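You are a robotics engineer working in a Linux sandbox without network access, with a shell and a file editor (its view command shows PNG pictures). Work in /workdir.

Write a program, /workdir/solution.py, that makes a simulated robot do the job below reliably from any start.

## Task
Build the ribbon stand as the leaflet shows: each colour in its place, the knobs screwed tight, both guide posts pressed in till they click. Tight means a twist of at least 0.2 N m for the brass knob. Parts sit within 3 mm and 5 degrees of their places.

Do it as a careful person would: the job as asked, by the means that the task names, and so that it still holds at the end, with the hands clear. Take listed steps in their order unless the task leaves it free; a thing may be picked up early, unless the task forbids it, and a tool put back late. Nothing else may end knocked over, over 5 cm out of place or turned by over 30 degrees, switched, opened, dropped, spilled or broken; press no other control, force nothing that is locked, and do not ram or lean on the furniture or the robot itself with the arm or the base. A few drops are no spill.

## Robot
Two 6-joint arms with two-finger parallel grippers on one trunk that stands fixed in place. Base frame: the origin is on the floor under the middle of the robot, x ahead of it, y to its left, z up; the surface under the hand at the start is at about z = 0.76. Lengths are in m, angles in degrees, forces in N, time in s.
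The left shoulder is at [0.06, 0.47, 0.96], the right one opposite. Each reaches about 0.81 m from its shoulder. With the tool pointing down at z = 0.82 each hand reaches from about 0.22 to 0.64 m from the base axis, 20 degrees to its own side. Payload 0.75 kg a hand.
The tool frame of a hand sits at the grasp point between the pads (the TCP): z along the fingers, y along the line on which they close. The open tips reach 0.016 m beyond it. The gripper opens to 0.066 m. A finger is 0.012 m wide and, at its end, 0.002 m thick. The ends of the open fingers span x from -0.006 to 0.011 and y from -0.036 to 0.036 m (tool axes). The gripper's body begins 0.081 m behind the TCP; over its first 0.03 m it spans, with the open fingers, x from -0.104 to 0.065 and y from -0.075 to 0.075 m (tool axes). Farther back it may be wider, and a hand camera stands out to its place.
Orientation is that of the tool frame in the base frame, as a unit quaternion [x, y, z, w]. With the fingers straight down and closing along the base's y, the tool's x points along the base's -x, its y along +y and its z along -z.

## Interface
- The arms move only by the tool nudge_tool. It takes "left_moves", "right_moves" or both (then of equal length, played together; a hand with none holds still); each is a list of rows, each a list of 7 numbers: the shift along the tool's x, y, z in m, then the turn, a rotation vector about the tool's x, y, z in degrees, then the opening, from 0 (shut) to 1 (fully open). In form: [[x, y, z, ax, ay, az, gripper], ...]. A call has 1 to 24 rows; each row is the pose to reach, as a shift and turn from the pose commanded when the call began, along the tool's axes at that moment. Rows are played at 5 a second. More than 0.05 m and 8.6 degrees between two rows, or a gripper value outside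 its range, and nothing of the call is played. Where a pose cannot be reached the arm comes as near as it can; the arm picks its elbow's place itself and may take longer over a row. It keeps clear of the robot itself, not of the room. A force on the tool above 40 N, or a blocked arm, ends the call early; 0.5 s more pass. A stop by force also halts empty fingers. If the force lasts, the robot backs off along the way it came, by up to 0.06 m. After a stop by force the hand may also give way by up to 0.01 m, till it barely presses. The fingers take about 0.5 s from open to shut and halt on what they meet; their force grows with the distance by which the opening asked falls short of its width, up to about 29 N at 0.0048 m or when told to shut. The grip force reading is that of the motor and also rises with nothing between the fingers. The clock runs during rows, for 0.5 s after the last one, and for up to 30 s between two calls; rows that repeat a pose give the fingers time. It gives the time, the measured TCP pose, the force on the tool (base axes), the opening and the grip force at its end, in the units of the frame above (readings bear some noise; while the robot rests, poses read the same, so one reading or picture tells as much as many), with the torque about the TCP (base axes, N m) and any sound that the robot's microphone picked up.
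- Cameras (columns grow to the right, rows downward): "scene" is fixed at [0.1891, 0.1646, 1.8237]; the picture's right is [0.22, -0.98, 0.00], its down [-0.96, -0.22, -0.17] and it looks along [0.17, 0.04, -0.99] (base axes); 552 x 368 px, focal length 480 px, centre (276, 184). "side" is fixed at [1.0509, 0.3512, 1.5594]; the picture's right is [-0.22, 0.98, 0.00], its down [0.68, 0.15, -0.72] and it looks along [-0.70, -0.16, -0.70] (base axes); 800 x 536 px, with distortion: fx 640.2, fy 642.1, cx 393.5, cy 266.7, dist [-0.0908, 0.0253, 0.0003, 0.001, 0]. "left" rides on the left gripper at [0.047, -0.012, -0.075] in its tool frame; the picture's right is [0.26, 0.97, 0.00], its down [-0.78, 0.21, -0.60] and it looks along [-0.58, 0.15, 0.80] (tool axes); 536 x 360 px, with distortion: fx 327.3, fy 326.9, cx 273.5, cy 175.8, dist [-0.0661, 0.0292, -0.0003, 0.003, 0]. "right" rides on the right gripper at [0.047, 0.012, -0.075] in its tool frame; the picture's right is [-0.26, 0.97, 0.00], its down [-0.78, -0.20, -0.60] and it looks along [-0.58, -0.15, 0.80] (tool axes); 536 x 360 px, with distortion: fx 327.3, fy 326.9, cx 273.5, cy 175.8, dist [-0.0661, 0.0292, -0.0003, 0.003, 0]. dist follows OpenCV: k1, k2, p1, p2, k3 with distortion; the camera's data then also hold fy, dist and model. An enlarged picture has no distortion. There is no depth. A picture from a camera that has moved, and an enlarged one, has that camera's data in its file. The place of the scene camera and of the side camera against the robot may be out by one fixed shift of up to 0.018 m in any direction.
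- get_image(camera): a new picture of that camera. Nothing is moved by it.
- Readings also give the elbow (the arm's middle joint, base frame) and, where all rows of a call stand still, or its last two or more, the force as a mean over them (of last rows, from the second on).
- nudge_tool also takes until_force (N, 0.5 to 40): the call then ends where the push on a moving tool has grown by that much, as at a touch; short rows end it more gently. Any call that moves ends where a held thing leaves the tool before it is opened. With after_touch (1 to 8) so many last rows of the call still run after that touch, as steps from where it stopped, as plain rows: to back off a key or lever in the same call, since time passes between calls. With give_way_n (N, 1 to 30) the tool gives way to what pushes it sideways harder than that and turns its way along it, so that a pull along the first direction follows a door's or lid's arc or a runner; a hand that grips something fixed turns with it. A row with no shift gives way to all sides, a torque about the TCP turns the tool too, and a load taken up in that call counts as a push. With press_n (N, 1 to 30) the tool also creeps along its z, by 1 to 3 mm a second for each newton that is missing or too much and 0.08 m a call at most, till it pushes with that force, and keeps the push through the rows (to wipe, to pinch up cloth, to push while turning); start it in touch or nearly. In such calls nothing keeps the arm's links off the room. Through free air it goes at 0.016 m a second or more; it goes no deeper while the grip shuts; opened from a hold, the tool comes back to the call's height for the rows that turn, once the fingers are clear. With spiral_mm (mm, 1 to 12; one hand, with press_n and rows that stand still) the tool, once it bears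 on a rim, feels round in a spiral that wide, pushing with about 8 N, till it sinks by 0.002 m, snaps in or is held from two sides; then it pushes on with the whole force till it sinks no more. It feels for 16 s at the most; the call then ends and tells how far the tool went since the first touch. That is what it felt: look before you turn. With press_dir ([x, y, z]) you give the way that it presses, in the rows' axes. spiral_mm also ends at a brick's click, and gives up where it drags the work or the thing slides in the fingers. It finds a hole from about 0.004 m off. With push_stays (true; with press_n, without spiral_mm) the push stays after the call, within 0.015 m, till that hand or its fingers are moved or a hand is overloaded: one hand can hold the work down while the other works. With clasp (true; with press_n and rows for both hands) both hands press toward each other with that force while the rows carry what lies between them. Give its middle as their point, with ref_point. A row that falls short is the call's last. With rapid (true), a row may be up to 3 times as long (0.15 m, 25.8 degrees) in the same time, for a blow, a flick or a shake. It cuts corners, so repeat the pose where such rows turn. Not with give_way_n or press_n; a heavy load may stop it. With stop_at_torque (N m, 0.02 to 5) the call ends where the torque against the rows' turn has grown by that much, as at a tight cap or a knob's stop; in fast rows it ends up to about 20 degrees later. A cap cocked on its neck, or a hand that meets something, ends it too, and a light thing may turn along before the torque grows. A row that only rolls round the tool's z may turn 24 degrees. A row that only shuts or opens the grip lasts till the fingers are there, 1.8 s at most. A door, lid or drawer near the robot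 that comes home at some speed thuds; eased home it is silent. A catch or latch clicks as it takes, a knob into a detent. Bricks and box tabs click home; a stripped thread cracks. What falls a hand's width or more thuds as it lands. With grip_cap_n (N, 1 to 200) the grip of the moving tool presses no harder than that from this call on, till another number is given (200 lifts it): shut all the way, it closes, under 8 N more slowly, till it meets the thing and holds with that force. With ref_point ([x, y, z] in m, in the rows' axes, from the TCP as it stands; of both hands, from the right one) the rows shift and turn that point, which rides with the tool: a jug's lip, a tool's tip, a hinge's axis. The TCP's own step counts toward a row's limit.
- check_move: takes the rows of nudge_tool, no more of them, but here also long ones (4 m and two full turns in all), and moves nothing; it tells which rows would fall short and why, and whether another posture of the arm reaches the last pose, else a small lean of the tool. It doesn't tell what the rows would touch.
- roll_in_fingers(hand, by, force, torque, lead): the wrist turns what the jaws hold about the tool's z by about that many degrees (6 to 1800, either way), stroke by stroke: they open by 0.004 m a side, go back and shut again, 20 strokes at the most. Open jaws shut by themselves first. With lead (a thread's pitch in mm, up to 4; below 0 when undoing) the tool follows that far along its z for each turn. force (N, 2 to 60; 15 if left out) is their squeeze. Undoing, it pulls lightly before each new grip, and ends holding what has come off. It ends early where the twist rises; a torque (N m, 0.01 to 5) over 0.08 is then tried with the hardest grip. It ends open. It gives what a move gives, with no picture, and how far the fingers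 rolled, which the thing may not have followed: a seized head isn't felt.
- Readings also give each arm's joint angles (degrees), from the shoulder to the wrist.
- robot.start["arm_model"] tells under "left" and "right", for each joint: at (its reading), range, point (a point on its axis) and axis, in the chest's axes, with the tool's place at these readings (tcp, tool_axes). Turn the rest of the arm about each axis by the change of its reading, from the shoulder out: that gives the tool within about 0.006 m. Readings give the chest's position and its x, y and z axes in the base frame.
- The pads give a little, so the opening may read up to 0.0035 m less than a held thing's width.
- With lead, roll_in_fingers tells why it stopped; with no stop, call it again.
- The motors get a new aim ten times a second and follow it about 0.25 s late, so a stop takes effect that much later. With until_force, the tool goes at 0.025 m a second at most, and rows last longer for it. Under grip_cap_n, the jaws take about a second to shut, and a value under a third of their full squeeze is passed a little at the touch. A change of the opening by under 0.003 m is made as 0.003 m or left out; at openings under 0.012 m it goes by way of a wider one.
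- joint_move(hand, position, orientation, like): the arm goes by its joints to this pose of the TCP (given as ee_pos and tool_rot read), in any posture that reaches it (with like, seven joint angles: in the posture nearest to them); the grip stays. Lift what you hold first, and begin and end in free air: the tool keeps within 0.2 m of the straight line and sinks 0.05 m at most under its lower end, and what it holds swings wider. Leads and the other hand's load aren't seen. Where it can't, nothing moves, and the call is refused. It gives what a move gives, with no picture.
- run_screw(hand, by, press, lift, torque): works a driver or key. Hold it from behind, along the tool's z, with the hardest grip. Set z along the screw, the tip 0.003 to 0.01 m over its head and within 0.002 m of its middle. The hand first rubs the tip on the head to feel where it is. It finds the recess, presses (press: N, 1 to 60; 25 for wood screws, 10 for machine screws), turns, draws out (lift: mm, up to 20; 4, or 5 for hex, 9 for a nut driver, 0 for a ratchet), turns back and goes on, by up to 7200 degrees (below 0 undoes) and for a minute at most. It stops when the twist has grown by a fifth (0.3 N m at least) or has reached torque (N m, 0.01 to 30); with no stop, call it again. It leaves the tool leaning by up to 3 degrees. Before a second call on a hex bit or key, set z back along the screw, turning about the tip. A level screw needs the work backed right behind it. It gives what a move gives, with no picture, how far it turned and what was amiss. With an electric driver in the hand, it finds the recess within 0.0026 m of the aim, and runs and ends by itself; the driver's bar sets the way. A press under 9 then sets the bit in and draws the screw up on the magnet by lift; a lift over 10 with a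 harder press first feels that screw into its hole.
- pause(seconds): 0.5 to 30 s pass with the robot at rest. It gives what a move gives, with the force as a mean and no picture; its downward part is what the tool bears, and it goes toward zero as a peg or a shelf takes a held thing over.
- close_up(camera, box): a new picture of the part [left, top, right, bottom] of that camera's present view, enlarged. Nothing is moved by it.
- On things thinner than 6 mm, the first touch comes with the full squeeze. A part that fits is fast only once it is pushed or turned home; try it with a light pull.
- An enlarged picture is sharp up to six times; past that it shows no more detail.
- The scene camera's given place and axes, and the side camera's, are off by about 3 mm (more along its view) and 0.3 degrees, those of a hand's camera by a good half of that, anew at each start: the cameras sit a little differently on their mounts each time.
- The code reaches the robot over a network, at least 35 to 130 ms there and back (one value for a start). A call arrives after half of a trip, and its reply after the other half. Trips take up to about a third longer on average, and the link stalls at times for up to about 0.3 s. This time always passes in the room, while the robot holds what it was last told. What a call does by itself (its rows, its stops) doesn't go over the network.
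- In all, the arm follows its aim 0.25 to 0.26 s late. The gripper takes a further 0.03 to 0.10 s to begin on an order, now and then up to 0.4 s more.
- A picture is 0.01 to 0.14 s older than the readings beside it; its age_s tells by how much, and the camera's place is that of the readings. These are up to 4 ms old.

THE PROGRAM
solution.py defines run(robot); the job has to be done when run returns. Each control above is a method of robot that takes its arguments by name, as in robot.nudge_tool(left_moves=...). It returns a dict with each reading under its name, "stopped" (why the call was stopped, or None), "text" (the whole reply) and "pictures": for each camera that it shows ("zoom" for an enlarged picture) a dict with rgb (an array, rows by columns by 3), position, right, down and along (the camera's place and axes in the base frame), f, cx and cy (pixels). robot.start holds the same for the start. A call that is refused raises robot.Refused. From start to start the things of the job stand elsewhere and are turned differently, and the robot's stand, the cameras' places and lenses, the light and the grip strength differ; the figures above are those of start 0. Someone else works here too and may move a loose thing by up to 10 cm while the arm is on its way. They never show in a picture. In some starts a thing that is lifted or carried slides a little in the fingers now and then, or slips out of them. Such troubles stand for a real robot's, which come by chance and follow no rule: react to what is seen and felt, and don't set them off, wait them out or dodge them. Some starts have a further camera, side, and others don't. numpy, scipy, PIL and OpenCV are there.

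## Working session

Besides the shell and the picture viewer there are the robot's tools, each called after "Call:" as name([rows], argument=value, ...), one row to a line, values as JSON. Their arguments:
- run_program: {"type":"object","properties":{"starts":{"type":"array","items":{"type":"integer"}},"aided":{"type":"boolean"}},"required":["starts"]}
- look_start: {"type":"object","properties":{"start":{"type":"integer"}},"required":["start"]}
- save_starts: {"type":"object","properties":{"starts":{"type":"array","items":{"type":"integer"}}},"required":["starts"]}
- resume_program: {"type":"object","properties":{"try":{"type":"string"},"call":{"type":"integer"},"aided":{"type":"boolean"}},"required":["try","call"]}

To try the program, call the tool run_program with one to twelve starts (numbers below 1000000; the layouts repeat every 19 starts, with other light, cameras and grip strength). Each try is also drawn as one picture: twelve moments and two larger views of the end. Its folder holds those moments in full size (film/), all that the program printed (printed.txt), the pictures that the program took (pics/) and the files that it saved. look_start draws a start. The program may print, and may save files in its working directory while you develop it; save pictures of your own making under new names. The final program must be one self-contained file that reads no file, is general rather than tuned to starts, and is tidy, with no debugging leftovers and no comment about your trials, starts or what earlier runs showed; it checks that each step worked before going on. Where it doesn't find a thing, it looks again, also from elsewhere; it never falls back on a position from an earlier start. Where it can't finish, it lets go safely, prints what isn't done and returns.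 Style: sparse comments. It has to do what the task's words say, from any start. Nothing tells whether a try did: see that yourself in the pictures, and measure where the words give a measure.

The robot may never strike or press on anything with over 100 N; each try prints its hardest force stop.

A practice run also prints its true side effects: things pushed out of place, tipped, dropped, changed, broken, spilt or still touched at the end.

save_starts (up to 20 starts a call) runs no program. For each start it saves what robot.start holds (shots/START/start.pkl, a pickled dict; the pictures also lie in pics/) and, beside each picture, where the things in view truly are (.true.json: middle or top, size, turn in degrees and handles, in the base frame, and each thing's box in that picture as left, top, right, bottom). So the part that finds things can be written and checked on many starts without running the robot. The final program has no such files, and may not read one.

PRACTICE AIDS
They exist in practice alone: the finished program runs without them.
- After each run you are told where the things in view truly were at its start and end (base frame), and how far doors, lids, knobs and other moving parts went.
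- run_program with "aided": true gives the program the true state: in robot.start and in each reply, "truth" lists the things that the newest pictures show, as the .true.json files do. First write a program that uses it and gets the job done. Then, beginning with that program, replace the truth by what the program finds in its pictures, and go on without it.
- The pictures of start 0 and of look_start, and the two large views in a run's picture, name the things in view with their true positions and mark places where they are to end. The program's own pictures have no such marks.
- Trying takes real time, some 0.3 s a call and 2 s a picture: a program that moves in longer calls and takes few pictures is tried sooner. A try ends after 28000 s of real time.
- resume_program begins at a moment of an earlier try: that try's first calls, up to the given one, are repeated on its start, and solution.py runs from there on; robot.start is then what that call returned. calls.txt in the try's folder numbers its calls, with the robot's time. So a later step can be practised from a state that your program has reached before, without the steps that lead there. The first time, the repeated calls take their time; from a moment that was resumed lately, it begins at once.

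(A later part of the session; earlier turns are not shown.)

View /workdir/work/a.png

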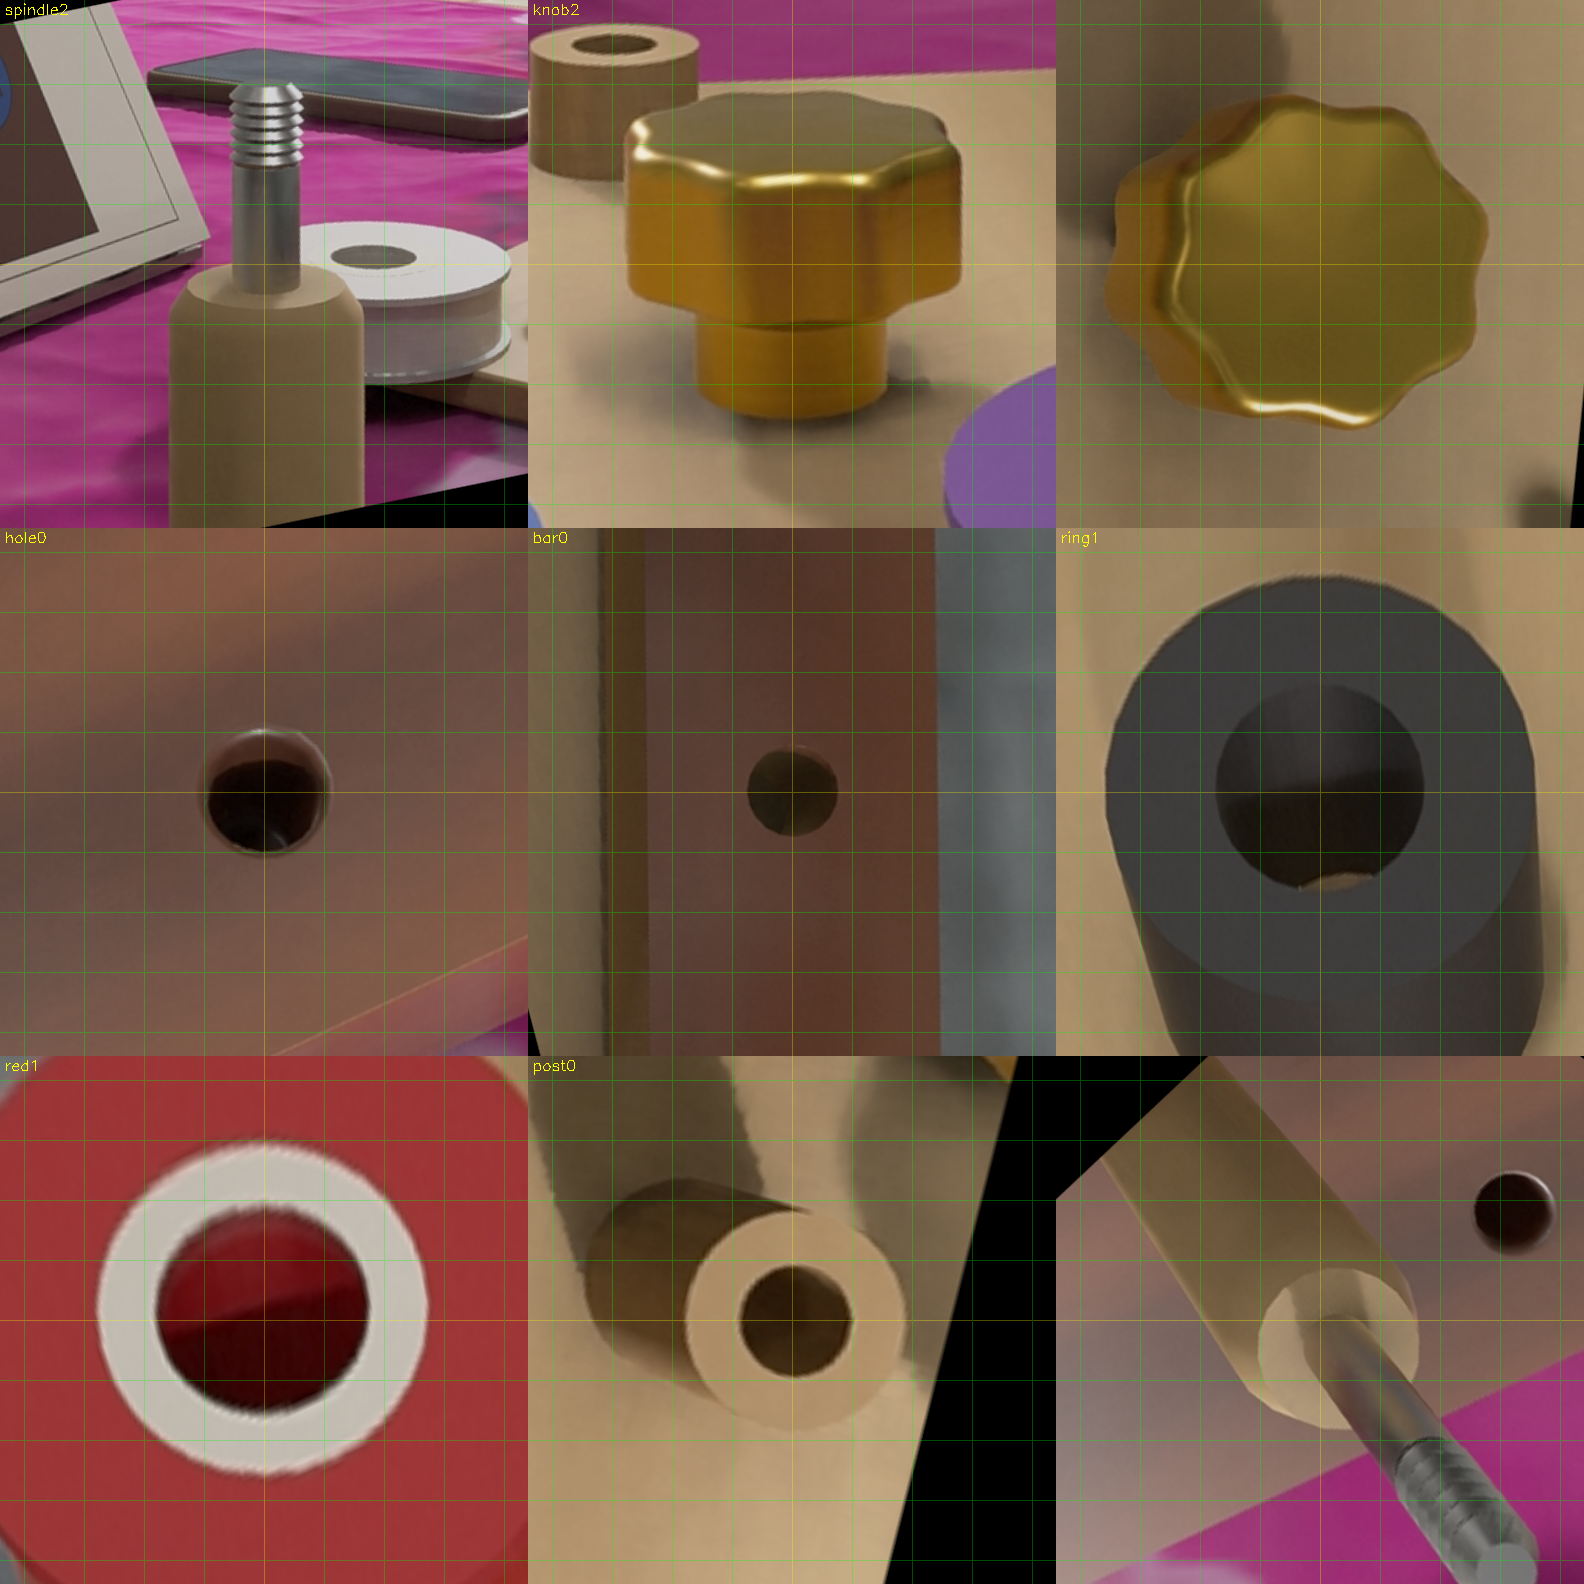

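View /workdir/work/b.png

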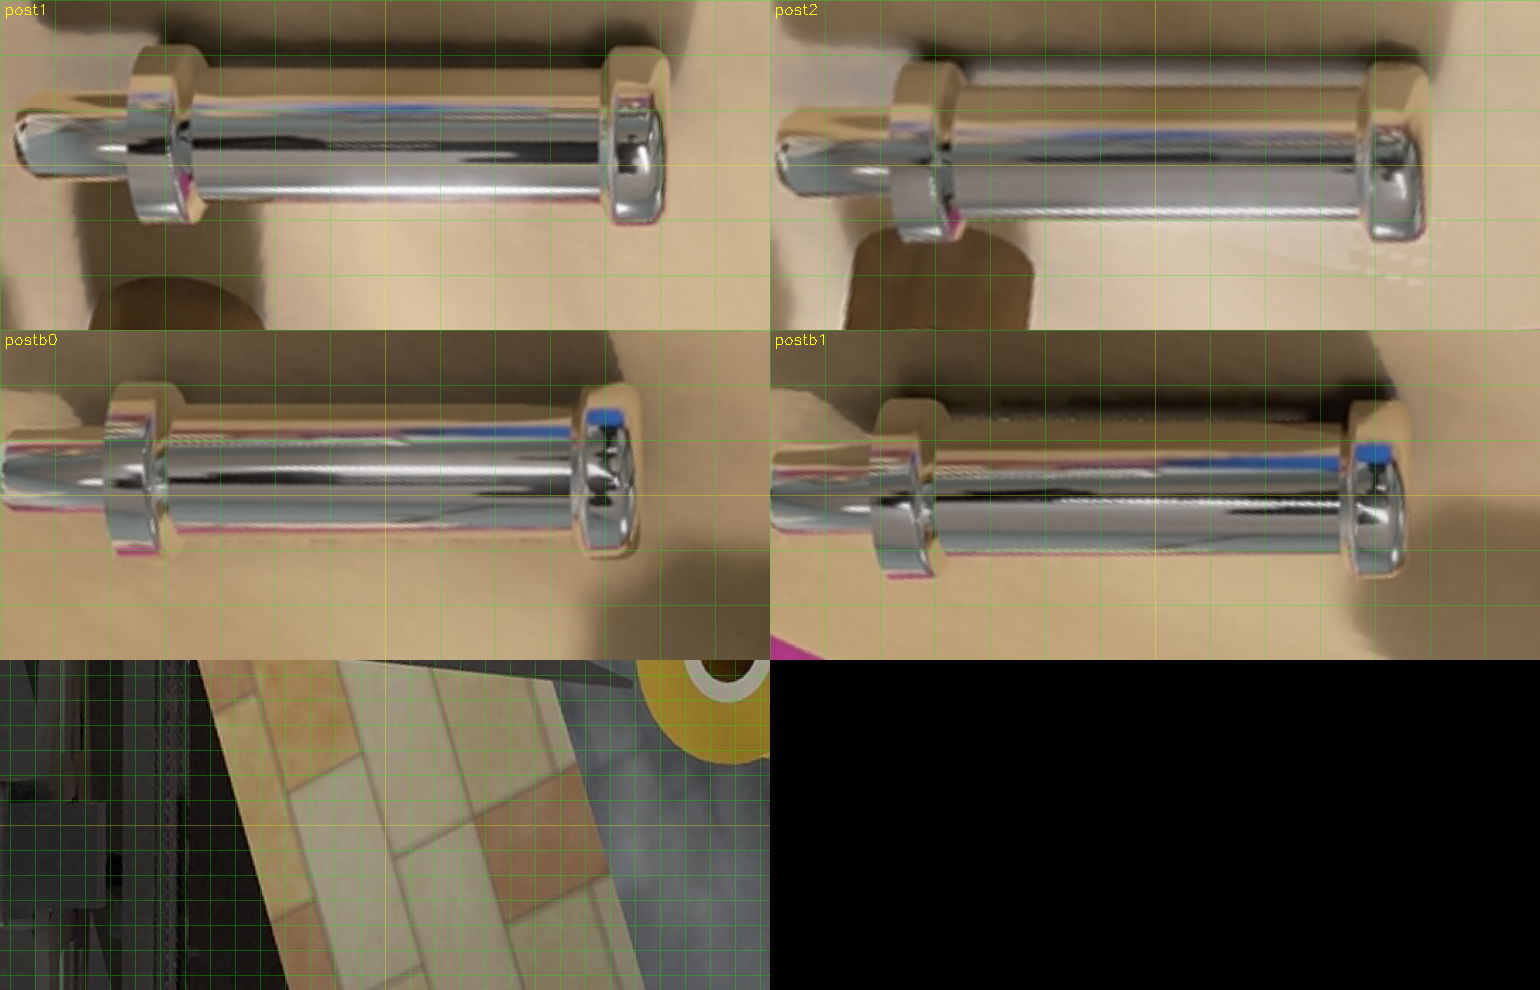

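```bash
cd /workdir; ls; cat src/a_core.py
```

```text
pics
runs
shots
solution.py
src
start0
work
"""Builds the ribbon stand: spacer rings, wide reels, narrow reels, top bar, knobs, guide posts."""
import itertools

import cv2
import numpy as np

TABLE = 0.76
WORK_AREA = (0.22, 0.66, -0.36, 0.92)
UP = np.array([0.0, 0.0, 1.0])


class Trouble(Exception):
    """A step that did not work."""


# ---------------------------------------------------------------- geometry

def unit(v):
    v = np.asarray(v, float)
    return v / np.maximum(np.linalg.norm(v, axis=-1, keepdims=True), 1e-12)


def rot(vector):
    return cv2.Rodrigues(np.asarray(vector, float))[0]


def rotvec(R):
    axis = np.array([R[2, 1] - R[1, 2], R[0, 2] - R[2, 0], R[1, 0] - R[0, 1]]) / 2
    sin, cos = np.linalg.norm(axis), (np.trace(R) - 1) / 2
    if cos < -0.99:
        return cv2.Rodrigues(np.ascontiguousarray(R))[0].ravel()
    return axis * (np.arctan2(sin, cos) / max(sin, 1e-12))


def turn(axis, degrees):
    return rot(unit(axis) * np.radians(degrees))


def angle(a, b):
    return float(np.degrees(np.arccos(np.clip(unit(a) @ unit(b), -1, 1))))


def swing(a, b):
    """The shortest rotation that takes direction a to b."""
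    axis = np.cross(a, b)
    if np.linalg.norm(axis) < 1e-9:
        axis = np.cross(a, [0.3, 0.5, 0.8])
    return turn(axis, angle(a, b))


def heading(degrees):
    return np.array([np.cos(np.radians(degrees)), np.sin(np.radians(degrees)), 0.0])


def bearing(v):
    return float(np.degrees(np.arctan2(v[1], v[0])))


def wrap(degrees, period=360):
    return (degrees + period / 2) % period - period / 2


def pose(R=None, p=(0, 0, 0)):
    T = np.eye(4)
    T[:3, :3] = np.eye(3) if R is None else R
    T[:3, 3] = p
    return T


def inverse(T):
    return pose(T[:3, :3].T, -T[:3, :3].T @ T[:3, 3])


def apply(T, points):
    return np.asarray(points, float) @ T[:3, :3].T + T[:3, 3]


def shifted(T, shift):
    return pose(T[:3, :3], T[:3, 3] + shift)


def raised(T, height):
    return shifted(T, UP * height)


def blend(A, B, s):
    R = rot(s * rotvec(B[:3, :3] @ A[:3, :3].T)) @ A[:3, :3]
    return pose(R, A[:3, 3] + s * (B[:3, 3] - A[:3, 3]))


def gap(A, B):
    return np.linalg.norm(A[:3, 3] - B[:3, 3]), np.degrees(np.linalg.norm(rotvec(B[:3, :3] @ A[:3, :3].T)))


def squared(R):
    u, _, vt = np.linalg.svd(np.asarray(R, float))
    return u @ vt


def hand_rotation(yaw, lean=0.0, towards=None):
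    """Fingers down, the camera looking along yaw, then the fingertips swung towards a bearing."""
    towards = yaw if towards is None else towards
    return turn(heading(towards - 90), lean) @ turn(UP, yaw) @ np.diag([-1.0, 1.0, -1.0])


# ---------------------------------------------------------------- pictures

class Picture:
    """A picture with its camera; T is the camera's pose, with axes right, down and along."""

    def __init__(self, data):
        self.rgb = np.ascontiguousarray(data["rgb"])
        self.given = pose(squared(np.array([data["right"], data["down"], data["along"]]).T), data["position"])
        self.T = self.given
        self.f = float(data["f"])
        self.centre = np.array([data["cx"], data["cy"]], float) - 0.5
        self.arm = self.joints = self.opening = None

    @property
    def eye(self):
        return self.T[:3, 3]

    @property
    def size(self):
        return np.array(self.rgb.shape[1::-1])

    def project(self, points):
        local = (np.asarray(points, float) - self.eye) @ self.T[:3, :3]
        return self.f * local[..., :2] / np.maximum(local[..., 2:], 1e-4) + self.centre

    def local_rays(self, pixels):
        xy = (np.asarray(pixels, float) - self.centre) / self.f
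        return np.concatenate([xy, np.ones_like(xy[..., :1])], -1)

    def on_level(self, pixels, z):
        rays = self.local_rays(pixels) @ self.T[:3, :3].T
        return self.eye + rays * (z - self.eye[2]) / np.minimum(rays[..., 2:], -0.05)

    def shows(self, pixels, margin=0):
        return ((pixels >= margin) & (pixels <= self.size - 1 - margin)).all(-1)

    def sample(self, pixels, image=None):
        pixels = np.asarray(pixels, np.float32)
        return cv2.remap(self.rgb if image is None else image, pixels[..., 0], pixels[..., 1], cv2.INTER_LINEAR)


class Plan:
    """A picture redrawn as seen from straight above, true to scale at one height."""

    def __init__(self, picture, z, area, step):
        self.z, self.step = z, step
        self.origin = np.array([area[0], area[2]])
        x, y = np.meshgrid(np.arange(area[0], area[1], step), np.arange(area[2], area[3], step))
        self.points = np.stack([x, y, np.full_like(x, z)], -1)
        self.pixels = picture.project(self.points)
        self.rgb = picture.sample(self.pixels)
        self.valid = picture.shows(self.pixels) & self.rgb.any(-1)

    def place(self, pixels):
        xy = self.origin + self.step * np.asarray(pixels, float)
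        return np.concatenate([xy, np.full_like(xy[..., :1], self.z)], -1)


# ---------------------------------------------------------------- arms

class Arm:
    """One arm. Poses and joint angles are the true ones, that is the readings plus the calibration."""
    JOINTS = [0, 1, 3, 4, 5, 6]
    FULL = 0.066

    def __init__(self, robot, name):
        self.robot, self.name = robot, name
        model = robot.start["arm_model"][name]
        chest = np.array(robot.start["chest position"])
        self.points = np.array(model["point"])[self.JOINTS] + chest
        self.axes = unit(np.array(model["axis"])[self.JOINTS])
        self.at = np.array(model["at"])[self.JOINTS]
        self.limits = np.array(model["range"])[self.JOINTS]
        self.tool = pose(squared(np.array(model["tool_axes"]).T), np.array(model["tcp"]) + chest)
        self.shoulder = self.points[1]
        self.offset, self.shift, self.mount = np.zeros(6), np.zeros(3), np.eye(4)
        # How far each joint rests from its command after a move down and after a move up its scale.
        self.lag = np.array([[0.22, 2.2, 0.75, 0.3, 0.25, 0.3], [-0.22, 0.3, 0.05, -0.3, -0.25, -0.3]])
        self.command = None
        self.opening = self.FULL
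        self.sounds = ""
        self.read(robot.start)

    def chain(self, q):
        T, origins, axes = np.eye(4), [], []
        for point, axis, change in zip(self.points, self.axes, np.radians(q - self.at)):
            origins.append(T[:3, :3] @ point + T[:3, 3])
            axes.append(T[:3, :3] @ axis)
            R = rot(axis * change)
            T = T @ pose(R, point - R @ point)
        T = T @ self.tool
        return T, np.vstack([np.cross(axes, T[:3, 3] - origins).T, np.array(axes).T])

    def forward(self, q):
        return shifted(self.chain(q)[0], self.shift)

    def converge(self, T, q):
        for _ in range(40):
            now, jacobian = self.chain(q)
            error = np.r_[T[:3, 3] - now[:3, 3], rotvec(T[:3, :3] @ now[:3, :3].T)]
            if np.abs(error).max() < 1e-6:
                return q
            step = np.linalg.solve(jacobian.T @ jacobian + 1e-7 * np.eye(6), jacobian.T @ error)
            q = q + np.degrees(step) * min(1, 0.4 / np.abs(step).max())
        return None

    def stretch(self, T):
        """The wrist's distance from the shoulder, as a share of the most that it can be."""
        wrist = apply(T @ inverse(self.tool), self.points[4])
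        length = np.linalg.norm(np.diff(self.points[[1, 2, 4]], axis=0), axis=1).sum()
        return np.linalg.norm(wrist - self.shoulder) / length

    def solve(self, T, seed=None):
        """Joint angles for a pose, or None where it is out of reach."""
        if self.stretch(T) > 0.994:
            return None
        fresh = seed is None
        if fresh:
            way = bearing(T[:3, 3] - 0.2 * T[:3, 2] - self.shoulder)
            sense = np.sign(self.axes[0, 2])
            upright = swing(T[:3, 2], -UP) @ T[:3, :3]
            seed = np.array([sense * way, 10, 90, 0, 80, sense * wrap(way - bearing(-upright[:, 0]))])
        q = self.converge(shifted(T, -self.shift), seed)
        if q is None:
            return None
        if fresh:
            q[5] = wrap(q[5])
        read = q - self.offset
        inside = (read > self.limits[:, 0] + 4).all() and (read < self.limits[:, 1] - 4).all()
        return q if inside and q[2] > 20 else None

    def read(self, reply):
        x, y, z, w = unit(reply[self.name + "_tool_rot"])
        R = rot(unit([x, y, z]) * 2 * np.arctan2(np.linalg.norm([x, y, z]), w))
        rough = np.array(reply[self.name + "_joint angles"])[self.JOINTS]
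        self.given = pose(R, reply[self.name + "_ee_pos"])
        jacobian = self.chain(rough)[1]
        now = self.chain(rough)[0]
        error = np.r_[self.given[:3, 3] - now[:3, 3], rotvec(R @ now[:3, :3].T)]
        weight = np.r_[[1e4] * 3, [1e3] * 3]
        rows = np.vstack([jacobian * weight[:, None], 500 * np.eye(6)])
        self.reading = rough + np.degrees(np.linalg.lstsq(rows, np.r_[error * weight, np.zeros(6)], rcond=None)[0])
        self.width = reply[self.name + "_width"]
        self.force = np.array(reply[self.name + "_contact_force"])
        self.reply = reply
        return reply

    @property
    def q(self):
        return self.reading + self.offset

    @property
    def T(self):
        return self.forward(self.q)

    def wait(self, seconds=0.5):
        return self.read(self.robot.pause(seconds=seconds))

    def synchronise(self):
        """Sets the command anew where the arm stands, after a call that has changed it by itself."""
        command = self.reading - self.lag.mean(0)
        T = self.chain(command)[0]
        vector = rotvec(T[:3, :3])
        half = np.linalg.norm(vector) / 2
        self.read(self.robot.joint_move(
            hand=self.name, position=T[:3, 3].tolist(), like=np.insert(command, 2, 0).tolist(),
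            orientation=np.r_[unit(vector) * np.sin(half), np.cos(half)].tolist()))
        self.command = command

    def play(self, commands, **options):
        """Sends joint commands as rows, split where a step would be too long."""
        dense, last = [], self.command
        for command in commands:
            for count in itertools.count(int(np.abs(command - last).max() / 10) + 1):
                steps = np.linspace(last, command, count + 1)
                poses = [self.chain(q)[0] for q in steps]
                if (np.array([gap(A, B) for A, B in zip(poses, poses[1:])]) < [0.045, 8]).all():
                    break
            dense += list(steps[1:])
            last = command
        for first in range(0, len(dense), 24):
            part = dense[first:first + 24]
            back = inverse(self.chain(self.command)[0])
            rows = [[*D[:3, 3], *np.degrees(rotvec(D[:3, :3])), self.opening / self.FULL]
                    for D in (back @ self.chain(command)[0] for command in part)]
            reply = self.read(self.robot.nudge_tool(**{self.name + "_moves": np.round(rows, 7).tolist()}, **options))
            self.command = part[-1]
            if reply["stopped"]:
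                self.command = None
                break
        return reply

    def follow(self, path, learn=True):
        """Goes through true joint angles, taking up each joint's friction ahead of its way."""
        if self.command is None:
            self.synchronise()
        here, commands = self.q, []
        ahead = self.command - self.reading
        travel = np.zeros(6)
        for q in path:
            step = q - here
            wanted = -np.where(step > 0, self.lag[1], self.lag[0])
            moving = np.abs(step) > 0.025
            travel = np.where(moving, np.where(step * travel > 0, travel, 0) + step, travel)
            ahead = np.where(moving, wanted, ahead)
            commands.append(q - self.offset + ahead)
            here = np.where(moving, q, here)
        reply = self.play(commands + commands[-1:])
        if learn and not reply["stopped"]:
            seen = self.reading - self.command
            for j in np.nonzero(np.abs(travel) > 0.6)[0]:
                side = int(travel[j] > 0)
                self.lag[side, j] += 0.6 * np.clip(seen[j] - self.lag[side, j], -1, 1)
        return reply

    def line(self, T, step=0.02, start=None, seed=None):
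        """Joint angles along the straight way to a pose, or None."""
        start, q = (self.T, self.q) if start is None else (start, seed)
        distance, degrees = gap(start, T)
        count = int(max(distance / step, degrees / 6)) + 1
        path = []
        for k in range(count):
            q = self.solve(blend(start, T, (k + 1) / count), q)
            if q is None:
                return None
            path.append(q)
        return path

    def go(self, T, step=0.02, learn=True):
        path = self.line(T, step)
        if path is None:
            raise Trouble("a pose is out of reach")
        return self.follow(path, learn)

    def grip(self, opening, **options):
        if self.command is None:
            self.synchronise()
        self.opening = float(np.clip(opening, 0, self.FULL))
        return self.play([self.command] * 3, **options)

    def camera_pose(self, picture):
        correction = self.forward(picture.joints + self.offset) @ inverse(self.chain(picture.joints)[0])
        return correction @ picture.given @ self.mount

    def look(self, box=None):
        width, height = self.robot.start["pictures"][self.name]["rgb"].shape[1::-1]
        box = box or [0, 0, width, height]
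        picture = Picture(self.robot.close_up(camera=self.name, box=box)["pictures"]["zoom"])
        picture.arm, picture.joints, picture.opening = self, self.reading, self.width
        picture.T = self.camera_pose(picture)
        return picture
```

```bash
cd /workdir; cat src/b_calib.py; cat work/t_geo2.py; cat work/dev.py; cat work/mont.py; ls work runs
```

```text
# ---------------------------------------------------------------- overhead camera and calibration

class Overhead:
    def __init__(self, robot):
        self.robot = robot
        self.whole = Picture(robot.start["pictures"]["scene"])
        self.T = self.whole.given

    def enlarge(self, box):
        picture = Picture(self.robot.close_up(camera="scene", box=[int(v) for v in box])["pictures"]["zoom"])
        picture.T = self.T
        return picture

    def look(self, point, zoom=6):
        self.whole.T = self.T
        half = self.whole.size / zoom / 2
        middle = np.clip(self.whole.project(point), half, self.whole.size - half)
        return self.enlarge(np.r_[np.round(middle - half), np.round(middle + half)])

    def survey(self, zoom=4):
        """The work area in one large picture, joined from enlarged ones."""
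        self.whole.T = self.T
        spots = Plan(self.whole, TABLE, WORK_AREA, 0.02).pixels.reshape(-1, 2)
        size = self.whole.size
        joined = Picture(self.robot.start["pictures"]["scene"])
        joined.T, joined.f, joined.centre = self.T, joined.f * zoom, (joined.centre + 0.5) * zoom - 0.5
        joined.rgb = np.zeros((size[1] * zoom, size[0] * zoom, 3), np.uint8)
        for column, row in itertools.product(range(zoom), repeat=2):
            low, high = size * [column, row] // zoom, size * [column + 1, row + 1] // zoom
            if not ((spots > low - 3) & (spots < high + 3)).all(1).any():
                continue
            tile = self.enlarge(np.r_[low, high])
            pixels = np.stack(np.meshgrid(*(np.arange(a * zoom, b * zoom) for a, b in zip(low, high))), -1)
            source = np.clip((pixels - joined.centre) * tile.f / joined.f + tile.centre, 0, tile.size - 1)
            joined.rgb[low[1] * zoom:high[1] * zoom, low[0] * zoom:high[0] * zoom] = tile.sample(source)
        return joined


def landmarks(picture):
    """Spots of texture on the table: their pixels, rough places and descriptors."""
    area = np.array(WORK_AREA) + [0, 0.15, -0.05, 0.05]
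    if picture.arm:
        area = np.clip(np.repeat(picture.eye[:2], 2) + [-0.42, 0.42, -0.42, 0.42], area[[0, 0, 2, 2]], area[[1, 1, 3, 3]])
    plan = Plan(picture, TABLE, area, 0.0007)
    valid = plan.valid & ((plan.points - picture.eye) @ picture.T[:3, 2] > 0.05)
    if picture.arm:
        valid &= picture.sample(plan.pixels, finger_mask(picture)) == 0
    grey = np.log(cv2.cvtColor(plan.rgb, cv2.COLOR_RGB2GRAY).astype(np.float32) + 15)
    weight = valid.astype(np.float32)
    grey -= cv2.GaussianBlur(grey * weight, (0, 0), 20) / (cv2.GaussianBlur(weight, (0, 0), 20) + 1e-6)
    grey = np.clip(128 + 260 * grey * weight, 0, 255).astype(np.uint8)
    sift = cv2.SIFT_create(nfeatures=3000 if picture.arm else 12000, contrastThreshold=0.012)
    spots, descriptors = sift.detectAndCompute(grey, cv2.erode(valid.astype(np.uint8), np.ones((13, 13))))
    if not spots:
        return np.zeros((0, 2)), np.zeros((0, 3)), np.zeros((0, 128), np.float32)
    places = plan.place([spot.pt for spot in spots])
    return picture.project(places), places, np.sqrt(descriptors / descriptors.sum(1, keepdims=True))


def common_landmarks(a, b):
    if min(len(a[0]), len(b[0])) < 20:
        return None
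    distance = np.linalg.norm(a[1][:, None, :2].astype(np.float32) - b[1][:, :2].astype(np.float32), axis=2)
    likeness = np.where(distance < 0.11, a[2] @ b[2].T, 0)
    rows, best = np.arange(len(likeness)), likeness.argmax(1)
    first, mutual = likeness[rows, best], likeness.argmax(0)[best] == rows
    likeness[rows, best] = 0
    good = np.nonzero(mutual & (first > 0.85) & (1 - first < 0.64 * (1 - likeness.max(1))))[0]
    if len(good) < 14:
        return None
    H, inliers = cv2.findHomography(a[1][good, :2] * 1000, b[1][best[good], :2] * 1000, cv2.RANSAC, 4.0)
    if H is None or inliers.sum() < 14:
        return None
    good = np.random.default_rng(0).permutation(good[inliers.ravel() > 0])[:80]
    return a[0][good], b[0][best[good]]


def calibrate(arms, overhead, pictures):
    """Finds joint offsets and camera mounts such that all pictures agree on the table's texture."""
    found = [landmarks(picture) for picture in pictures]
    first, second, rays_a, rays_b = [], [], [], []
    for i, j in itertools.combinations(range(len(pictures)), 2):
        common = common_landmarks(found[i], found[j])
        if common:
            first += [i] * len(common[0])
            second += [j] * len(common[0])
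            rays_a.append(pictures[i].local_rays(common[0]))
            rays_b.append(pictures[j].local_rays(common[1]))
    for arm in arms:
        if sum(pictures[i].arm is arm for i in set(first + second)) < 6:
            raise Trouble("too few pictures of the %s hand match" % arm.name)
    rays_a, rays_b = np.vstack(rays_a), np.vstack(rays_b)

    def adopt(x):
        for arm, y in zip(arms, x[:30].reshape(2, 15)):
            arm.offset, arm.mount, arm.shift = y[:6], pose(rot(np.radians(y[9:12])), y[6:9] / 1000), y[12:] / 1000
        given = overhead.whole.given
        overhead.T = pose(rot(np.radians(x[33:36])) @ given[:3, :3], given[:3, 3] + x[30:33] / 1000)
        for picture in pictures:
            picture.T = picture.arm.camera_pose(picture) if picture.arm else overhead.T
        return np.array([picture.T for picture in pictures])

    def misfit(x):
        poses, hits, slopes = adopt(x), [], []
        for index, rays in ((first, rays_a), (second, rays_b)):
            way = np.einsum("nij,nj->ni", poses[index, :3, :3], rays)
            slopes.append(way[:, :2] / way[:, 2:])
            hits.append(poses[index, :2, 3] + slopes[-1] * (TABLE + x[36] / 1000 - poses[index, 2, 3:]))
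        miss, parallax = 1000 * (hits[0] - hits[1]), unit(slopes[0] - slopes[1])
        return np.r_[miss[:, 0] * parallax[:, 1] - miss[:, 1] * parallax[:, 0], (miss * parallax).sum(1)]

    per_arm = np.r_[1, 1, 1, 3, 3, 3, 2, 2, 3, [0.2] * 3, [0.3] * 3]
    spread = np.r_[per_arm, per_arm, [12] * 3, [0.3] * 3, 3]
    x, count = np.zeros(37), len(first)
    for scale in (30, 20, 10, 5, 3, 2, 1, 1, 0.6, 0.6, 0.6, 0.6, 0.6, 0.6):
        r = misfit(x)
        slope = np.array([(misfit(x + d) - r) / 0.01 for d in 0.01 * np.eye(37)]).T
        weight = 1 / (1 + (r / scale) ** 2) ** 2
        weight[count:] *= weight[:count]
        weight *= 0.2 / scale ** 2
        x = x - np.linalg.solve(slope.T @ (slope * weight[:, None]) + np.diag(spread ** -2),
                                slope.T @ (weight * r) + x / spread ** 2)
    error = np.median(np.abs(misfit(x)[:count]))
    log("calibration", count, round(error, 2), x)
    if error > 1.2:
        raise Trouble("the pictures do not agree")
    return TABLE + x[36] / 1000

import pickle, time
np.set_printoptions(precision=2,suppress=True,linewidth=170)
def log(*a): print(*a)
def finger_mask(picture):
    mask=np.zeros(picture.rgb.shape[:2],np.uint8)
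    T=picture.arm.forward(picture.joints+picture.arm.offset)
    for s in(-1,1):
        V=np.array([(x,s*(picture.opening/2+y),z) for z,xs,ys in((17,(-2,12),(-2,4)),(-35,(-26,22),(-1,22)),(-50,(-28,30),(0,30))) for x in xs for y in np.array(ys)/1000])*[.001,1,.001]
        cv2.fillConvexPoly(mask,cv2.convexHull(picture.project(apply(T,V)).astype(np.int32)),255)
    return mask
VIEWS={'left':[(0.36,0.70,0.95,-90,0,0),(0.44,0.62,0.94,-130,15,20),(0.30,0.55,0.97,10,0,0),(0.40,0.42,0.94,95,0,0),(0.46,0.40,0.95,-80,20,-90),(0.34,0.30,0.99,20,0,0),(0.47,0.30,0.94,150,0,0),(0.40,0.20,0.94,-100,0,0),(0.30,0.16,0.95,-20,10,-50),(0.42,0.06,0.94,70,0,0),(0.44,-0.02,0.95,-140,22,-50),(0.33,0.02,0.93,-50,0,0),(0.36,0.50,0.95,60,20,120)],
'right':[(0.30,-0.25,0.96,40,0,0),(0.44,-0.22,0.94,120,0,0),(0.38,-0.10,0.93,80,0,0),(0.47,-0.06,0.94,170,18,45),(0.32,-0.02,0.95,0,0,0),(0.42,0.04,0.94,-80,18,55),(0.45,-0.08,0.95,-110,0,0),(0.36,-0.16,0.97,60,20,0),(0.30,-0.05,0.94,-30,15,120)]}
def run(robot):
    t=time.time()
    L,R=Arm(robot,'left'),Arm(robot,'right'); O=Overhead(robot)
    def jgo(a,T):
        q=a.solve(T)
        if q is None: print('unreachable',T[:3,3]); return False
        a.follow([q]); return True
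    def park(a):
        s=1 if a is L else -1
        jgo(a,pose(hand_rotation(s*90),[0.05,s*0.78,1.12]))
    park(R);park(L)
    pics=[O.survey()]
    for a in (R,L):
        for x,y,z,yaw,lean,to in VIEWS[a.name]:
            if jgo(a,pose(hand_rotation(yaw,lean,to),[x,y,z])):
                a.wait(); pics.append(a.look())
        if a is R: park(a)
    print(time.time()-t)
    z=calibrate((L,R),O,pics); print(time.time()-t)
    out={'pics':[(p.rgb,p.T,p.f,p.centre) for p in pics]}
    def shot(name,target,dist,yaw,lean=0,zooms=(1,3.5)):
        Rr=hand_rotation(yaw,lean)
        eye=np.array([0.047,-0.012,-0.075]); d=unit([-0.42,0.13,0.9])
        T=pose(Rr,np.array(target)-Rr@(eye+d*dist))
        if L.solve(T) is None: print('no',name); return
        L.go(raised(L.T,max(0,0.93-L.T[2,3]))); jgo(L,raised(T,max(0,0.93-T[2,3]))); L.go(T); L.wait(1)
        p=L.look(); c=p.project(target)*1.05-[268*.05,180*.05]
        out[name+'_w']=(p.rgb,p.T,p.f,p.centre)
        for zz in zooms[1:]:
            h=np.array([268,180])/zz; c=np.clip(c,h,[536,360]-h)
            p=L.look([int(v) for v in np.r_[c-h,c+h]]); out[name]=(p.rgb,p.T,p.f,p.centre)
    b=np.array([0.472,0.291,0]); u=heading(25); v=heading(115)
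    for k,(yaw,lean) in enumerate(((25,0),(-65,25),(-65,50),(100,10))):
        shot(f'spindle{k}',b-0.08*u*(k!=1 and k!=2)+0.02*v+[0,0,0.845],0.14,yaw,lean)
    shot('hole0',b-0.04*u-0.038*v+[0,0,0.78],0.2,60,0); shot('hole1',b-0.04*u-0.038*v+[0,0,0.78],0.2,-30,0)
    for k,(yaw,lean) in enumerate(((0,0),(-90,30))):
        shot(f'red{k}',[0.342,0.627,0.785],0.2,yaw+90*(k==1)*2,lean,(1,2.2))
        shot(f'ring{k}',[0.425,0.713,0.775],0.17,yaw+90*(k==1)*2,lean)
        shot(f'bar{k}',[0.494,0.625,0.786],0.16,yaw,lean/2)
        shot(f'purple{k}',[0.372,0.106,0.776],0.19,yaw-20,lean*1.4,(1,2.2))
    for k,(yaw,lean) in enumerate(((-20,0),(-60,25),(-110,48))):
        shot(f'knob{k}',[0.395,0.038,0.78],0.16 if k<2 else 0.24,yaw,lean)
        shot(f'post{k}',[0.46,-0.005,0.776],0.19 if k<2 else 0.26,[-30,-78,-78][k],[5,20,35][k],(1,2.6))
        shot(f'postb{k}',[0.515,0.071,0.776],0.19,[-46,-46,-10][k],[0,25,10][k],(1,2.6))
    L.go(raised(L.T,0.1))
    S=Picture(robot.get_image(camera='side')['pictures']['side'])
    p=np.array([0.42,0.42,0.95]); e=unit(S.eye-p); hz=unit(np.cross(UP,e)); dn=np.cross(hz,e); dn*=-np.sign(dn[2])
    for k,Rr in enumerate((np.array([np.cross(e,dn),e,dn]).T,np.array([-e,np.cross(dn,-e),dn]).T)):
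        if jgo(L,pose(Rr,p)):
            L.wait(1); c=S.project(apply(L.T,[0,0,-0.05]))
            z=Picture(robot.close_up(camera='side',box=[int(c[0]-105),int(c[1]-70),int(c[0]+105),int(c[1]+70)])['pictures']['zoom'])
            out[f'finger{k}']=(z.rgb,inverse(L.T)@z.T,z.f,z.centre)
    pickle.dump(out,open('log.pkl','wb'))
import pickle,glob,sys,os
for f in sorted(glob.glob('/workdir/src/*.py')): exec(compile(open(f).read(),f,'exec'))
np.set_printoptions(precision=2,suppress=True,linewidth=170)
sys.path.insert(0,'/workdir/work')
from mont import mont
def P(t):
    p=Picture.__new__(Picture); p.rgb,p.T,p.f,p.centre=t[:4]; p.given=p.T; p.arm=None; p.fingers=t[4] if len(t)>4 else None; return p
def gam(a,g=0.8): return (255*(a[:,:,::-1]/255.)**g).astype(np.uint8).copy()
def grid(p,o,u,v,w,h,s=12,name=''):
    a,b=np.meshgrid(np.arange(-w*s//2,w*s//2)/s,-np.arange(-h*s//2,h*s//2)/s)
    im=gam(p.sample(p.project(o+(a[...,None]*u+b[...,None]*v)/1000)))
    ov=im.copy()
    for k in range(-100,101,5):
        c=(0,255,255) if k==0 else (0,255,0)
        x=w*s//2+k*s; y=h*s//2-k*s
        cv2.line(ov,(x,0),(x,h*s),c,1); cv2.line(ov,(0,y),(w*s,y),c,1)
    im=cv2.addWeighted(im,0.7,ov,0.3,0); cv2.putText(im,name,(4,14),0,0.5,(0,255,255),1)
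    return im
import sys, cv2, numpy as np
def mont(files,out,cols=3,size=None,scale=1):
    ims=[cv2.imread(f) if isinstance(f,str) else f for f in files]
    if size is None: size=(int(ims[0].shape[1]*scale),int(ims[0].shape[0]*scale))
    ims=[cv2.resize(i,size,interpolation=cv2.INTER_AREA if i.shape[1]>size[0] else cv2.INTER_CUBIC) for i in ims]
    for f,i in zip(files,ims):
        if isinstance(f,str): cv2.putText(i,f.split('/')[-1][:-4],(4,14),0,0.45,(0,255,255),1)
    while len(ims)%cols: ims.append(np.zeros_like(ims[0]))
    cv2.imwrite(out,np.vstack([np.hstack(ims[r:r+cols]) for r in range(0,len(ims),cols)]))
if __name__=='__main__':
    mont(sys.argv[4:],sys.argv[1],int(sys.argv[2]),scale=float(sys.argv[3]))
runs:
002_start14
003_start13
004_start13
005_start0
005_start13
006_start13
007_start13
008_start13
009_start13

work:
a.png
b.png
ba.py
ba_005_start0.pkl
ba_005_start13.pkl
calt.py
cam.py
collect1.py
dev.py
fing.py
fitk.py
fitk2.py
fitk3.py
id1.py
m0.png
m18.png
m9.png
match_005_start0.pkl
match_005_start13.pkl
meas.py
mont.py
o.txt
res_005_start0_left.pkl
res_005_start0_right.pkl
res_005_start13_left.pkl
res_005_start13_right.pkl
sfm.py
t_geo.py
t_geo2.py
```

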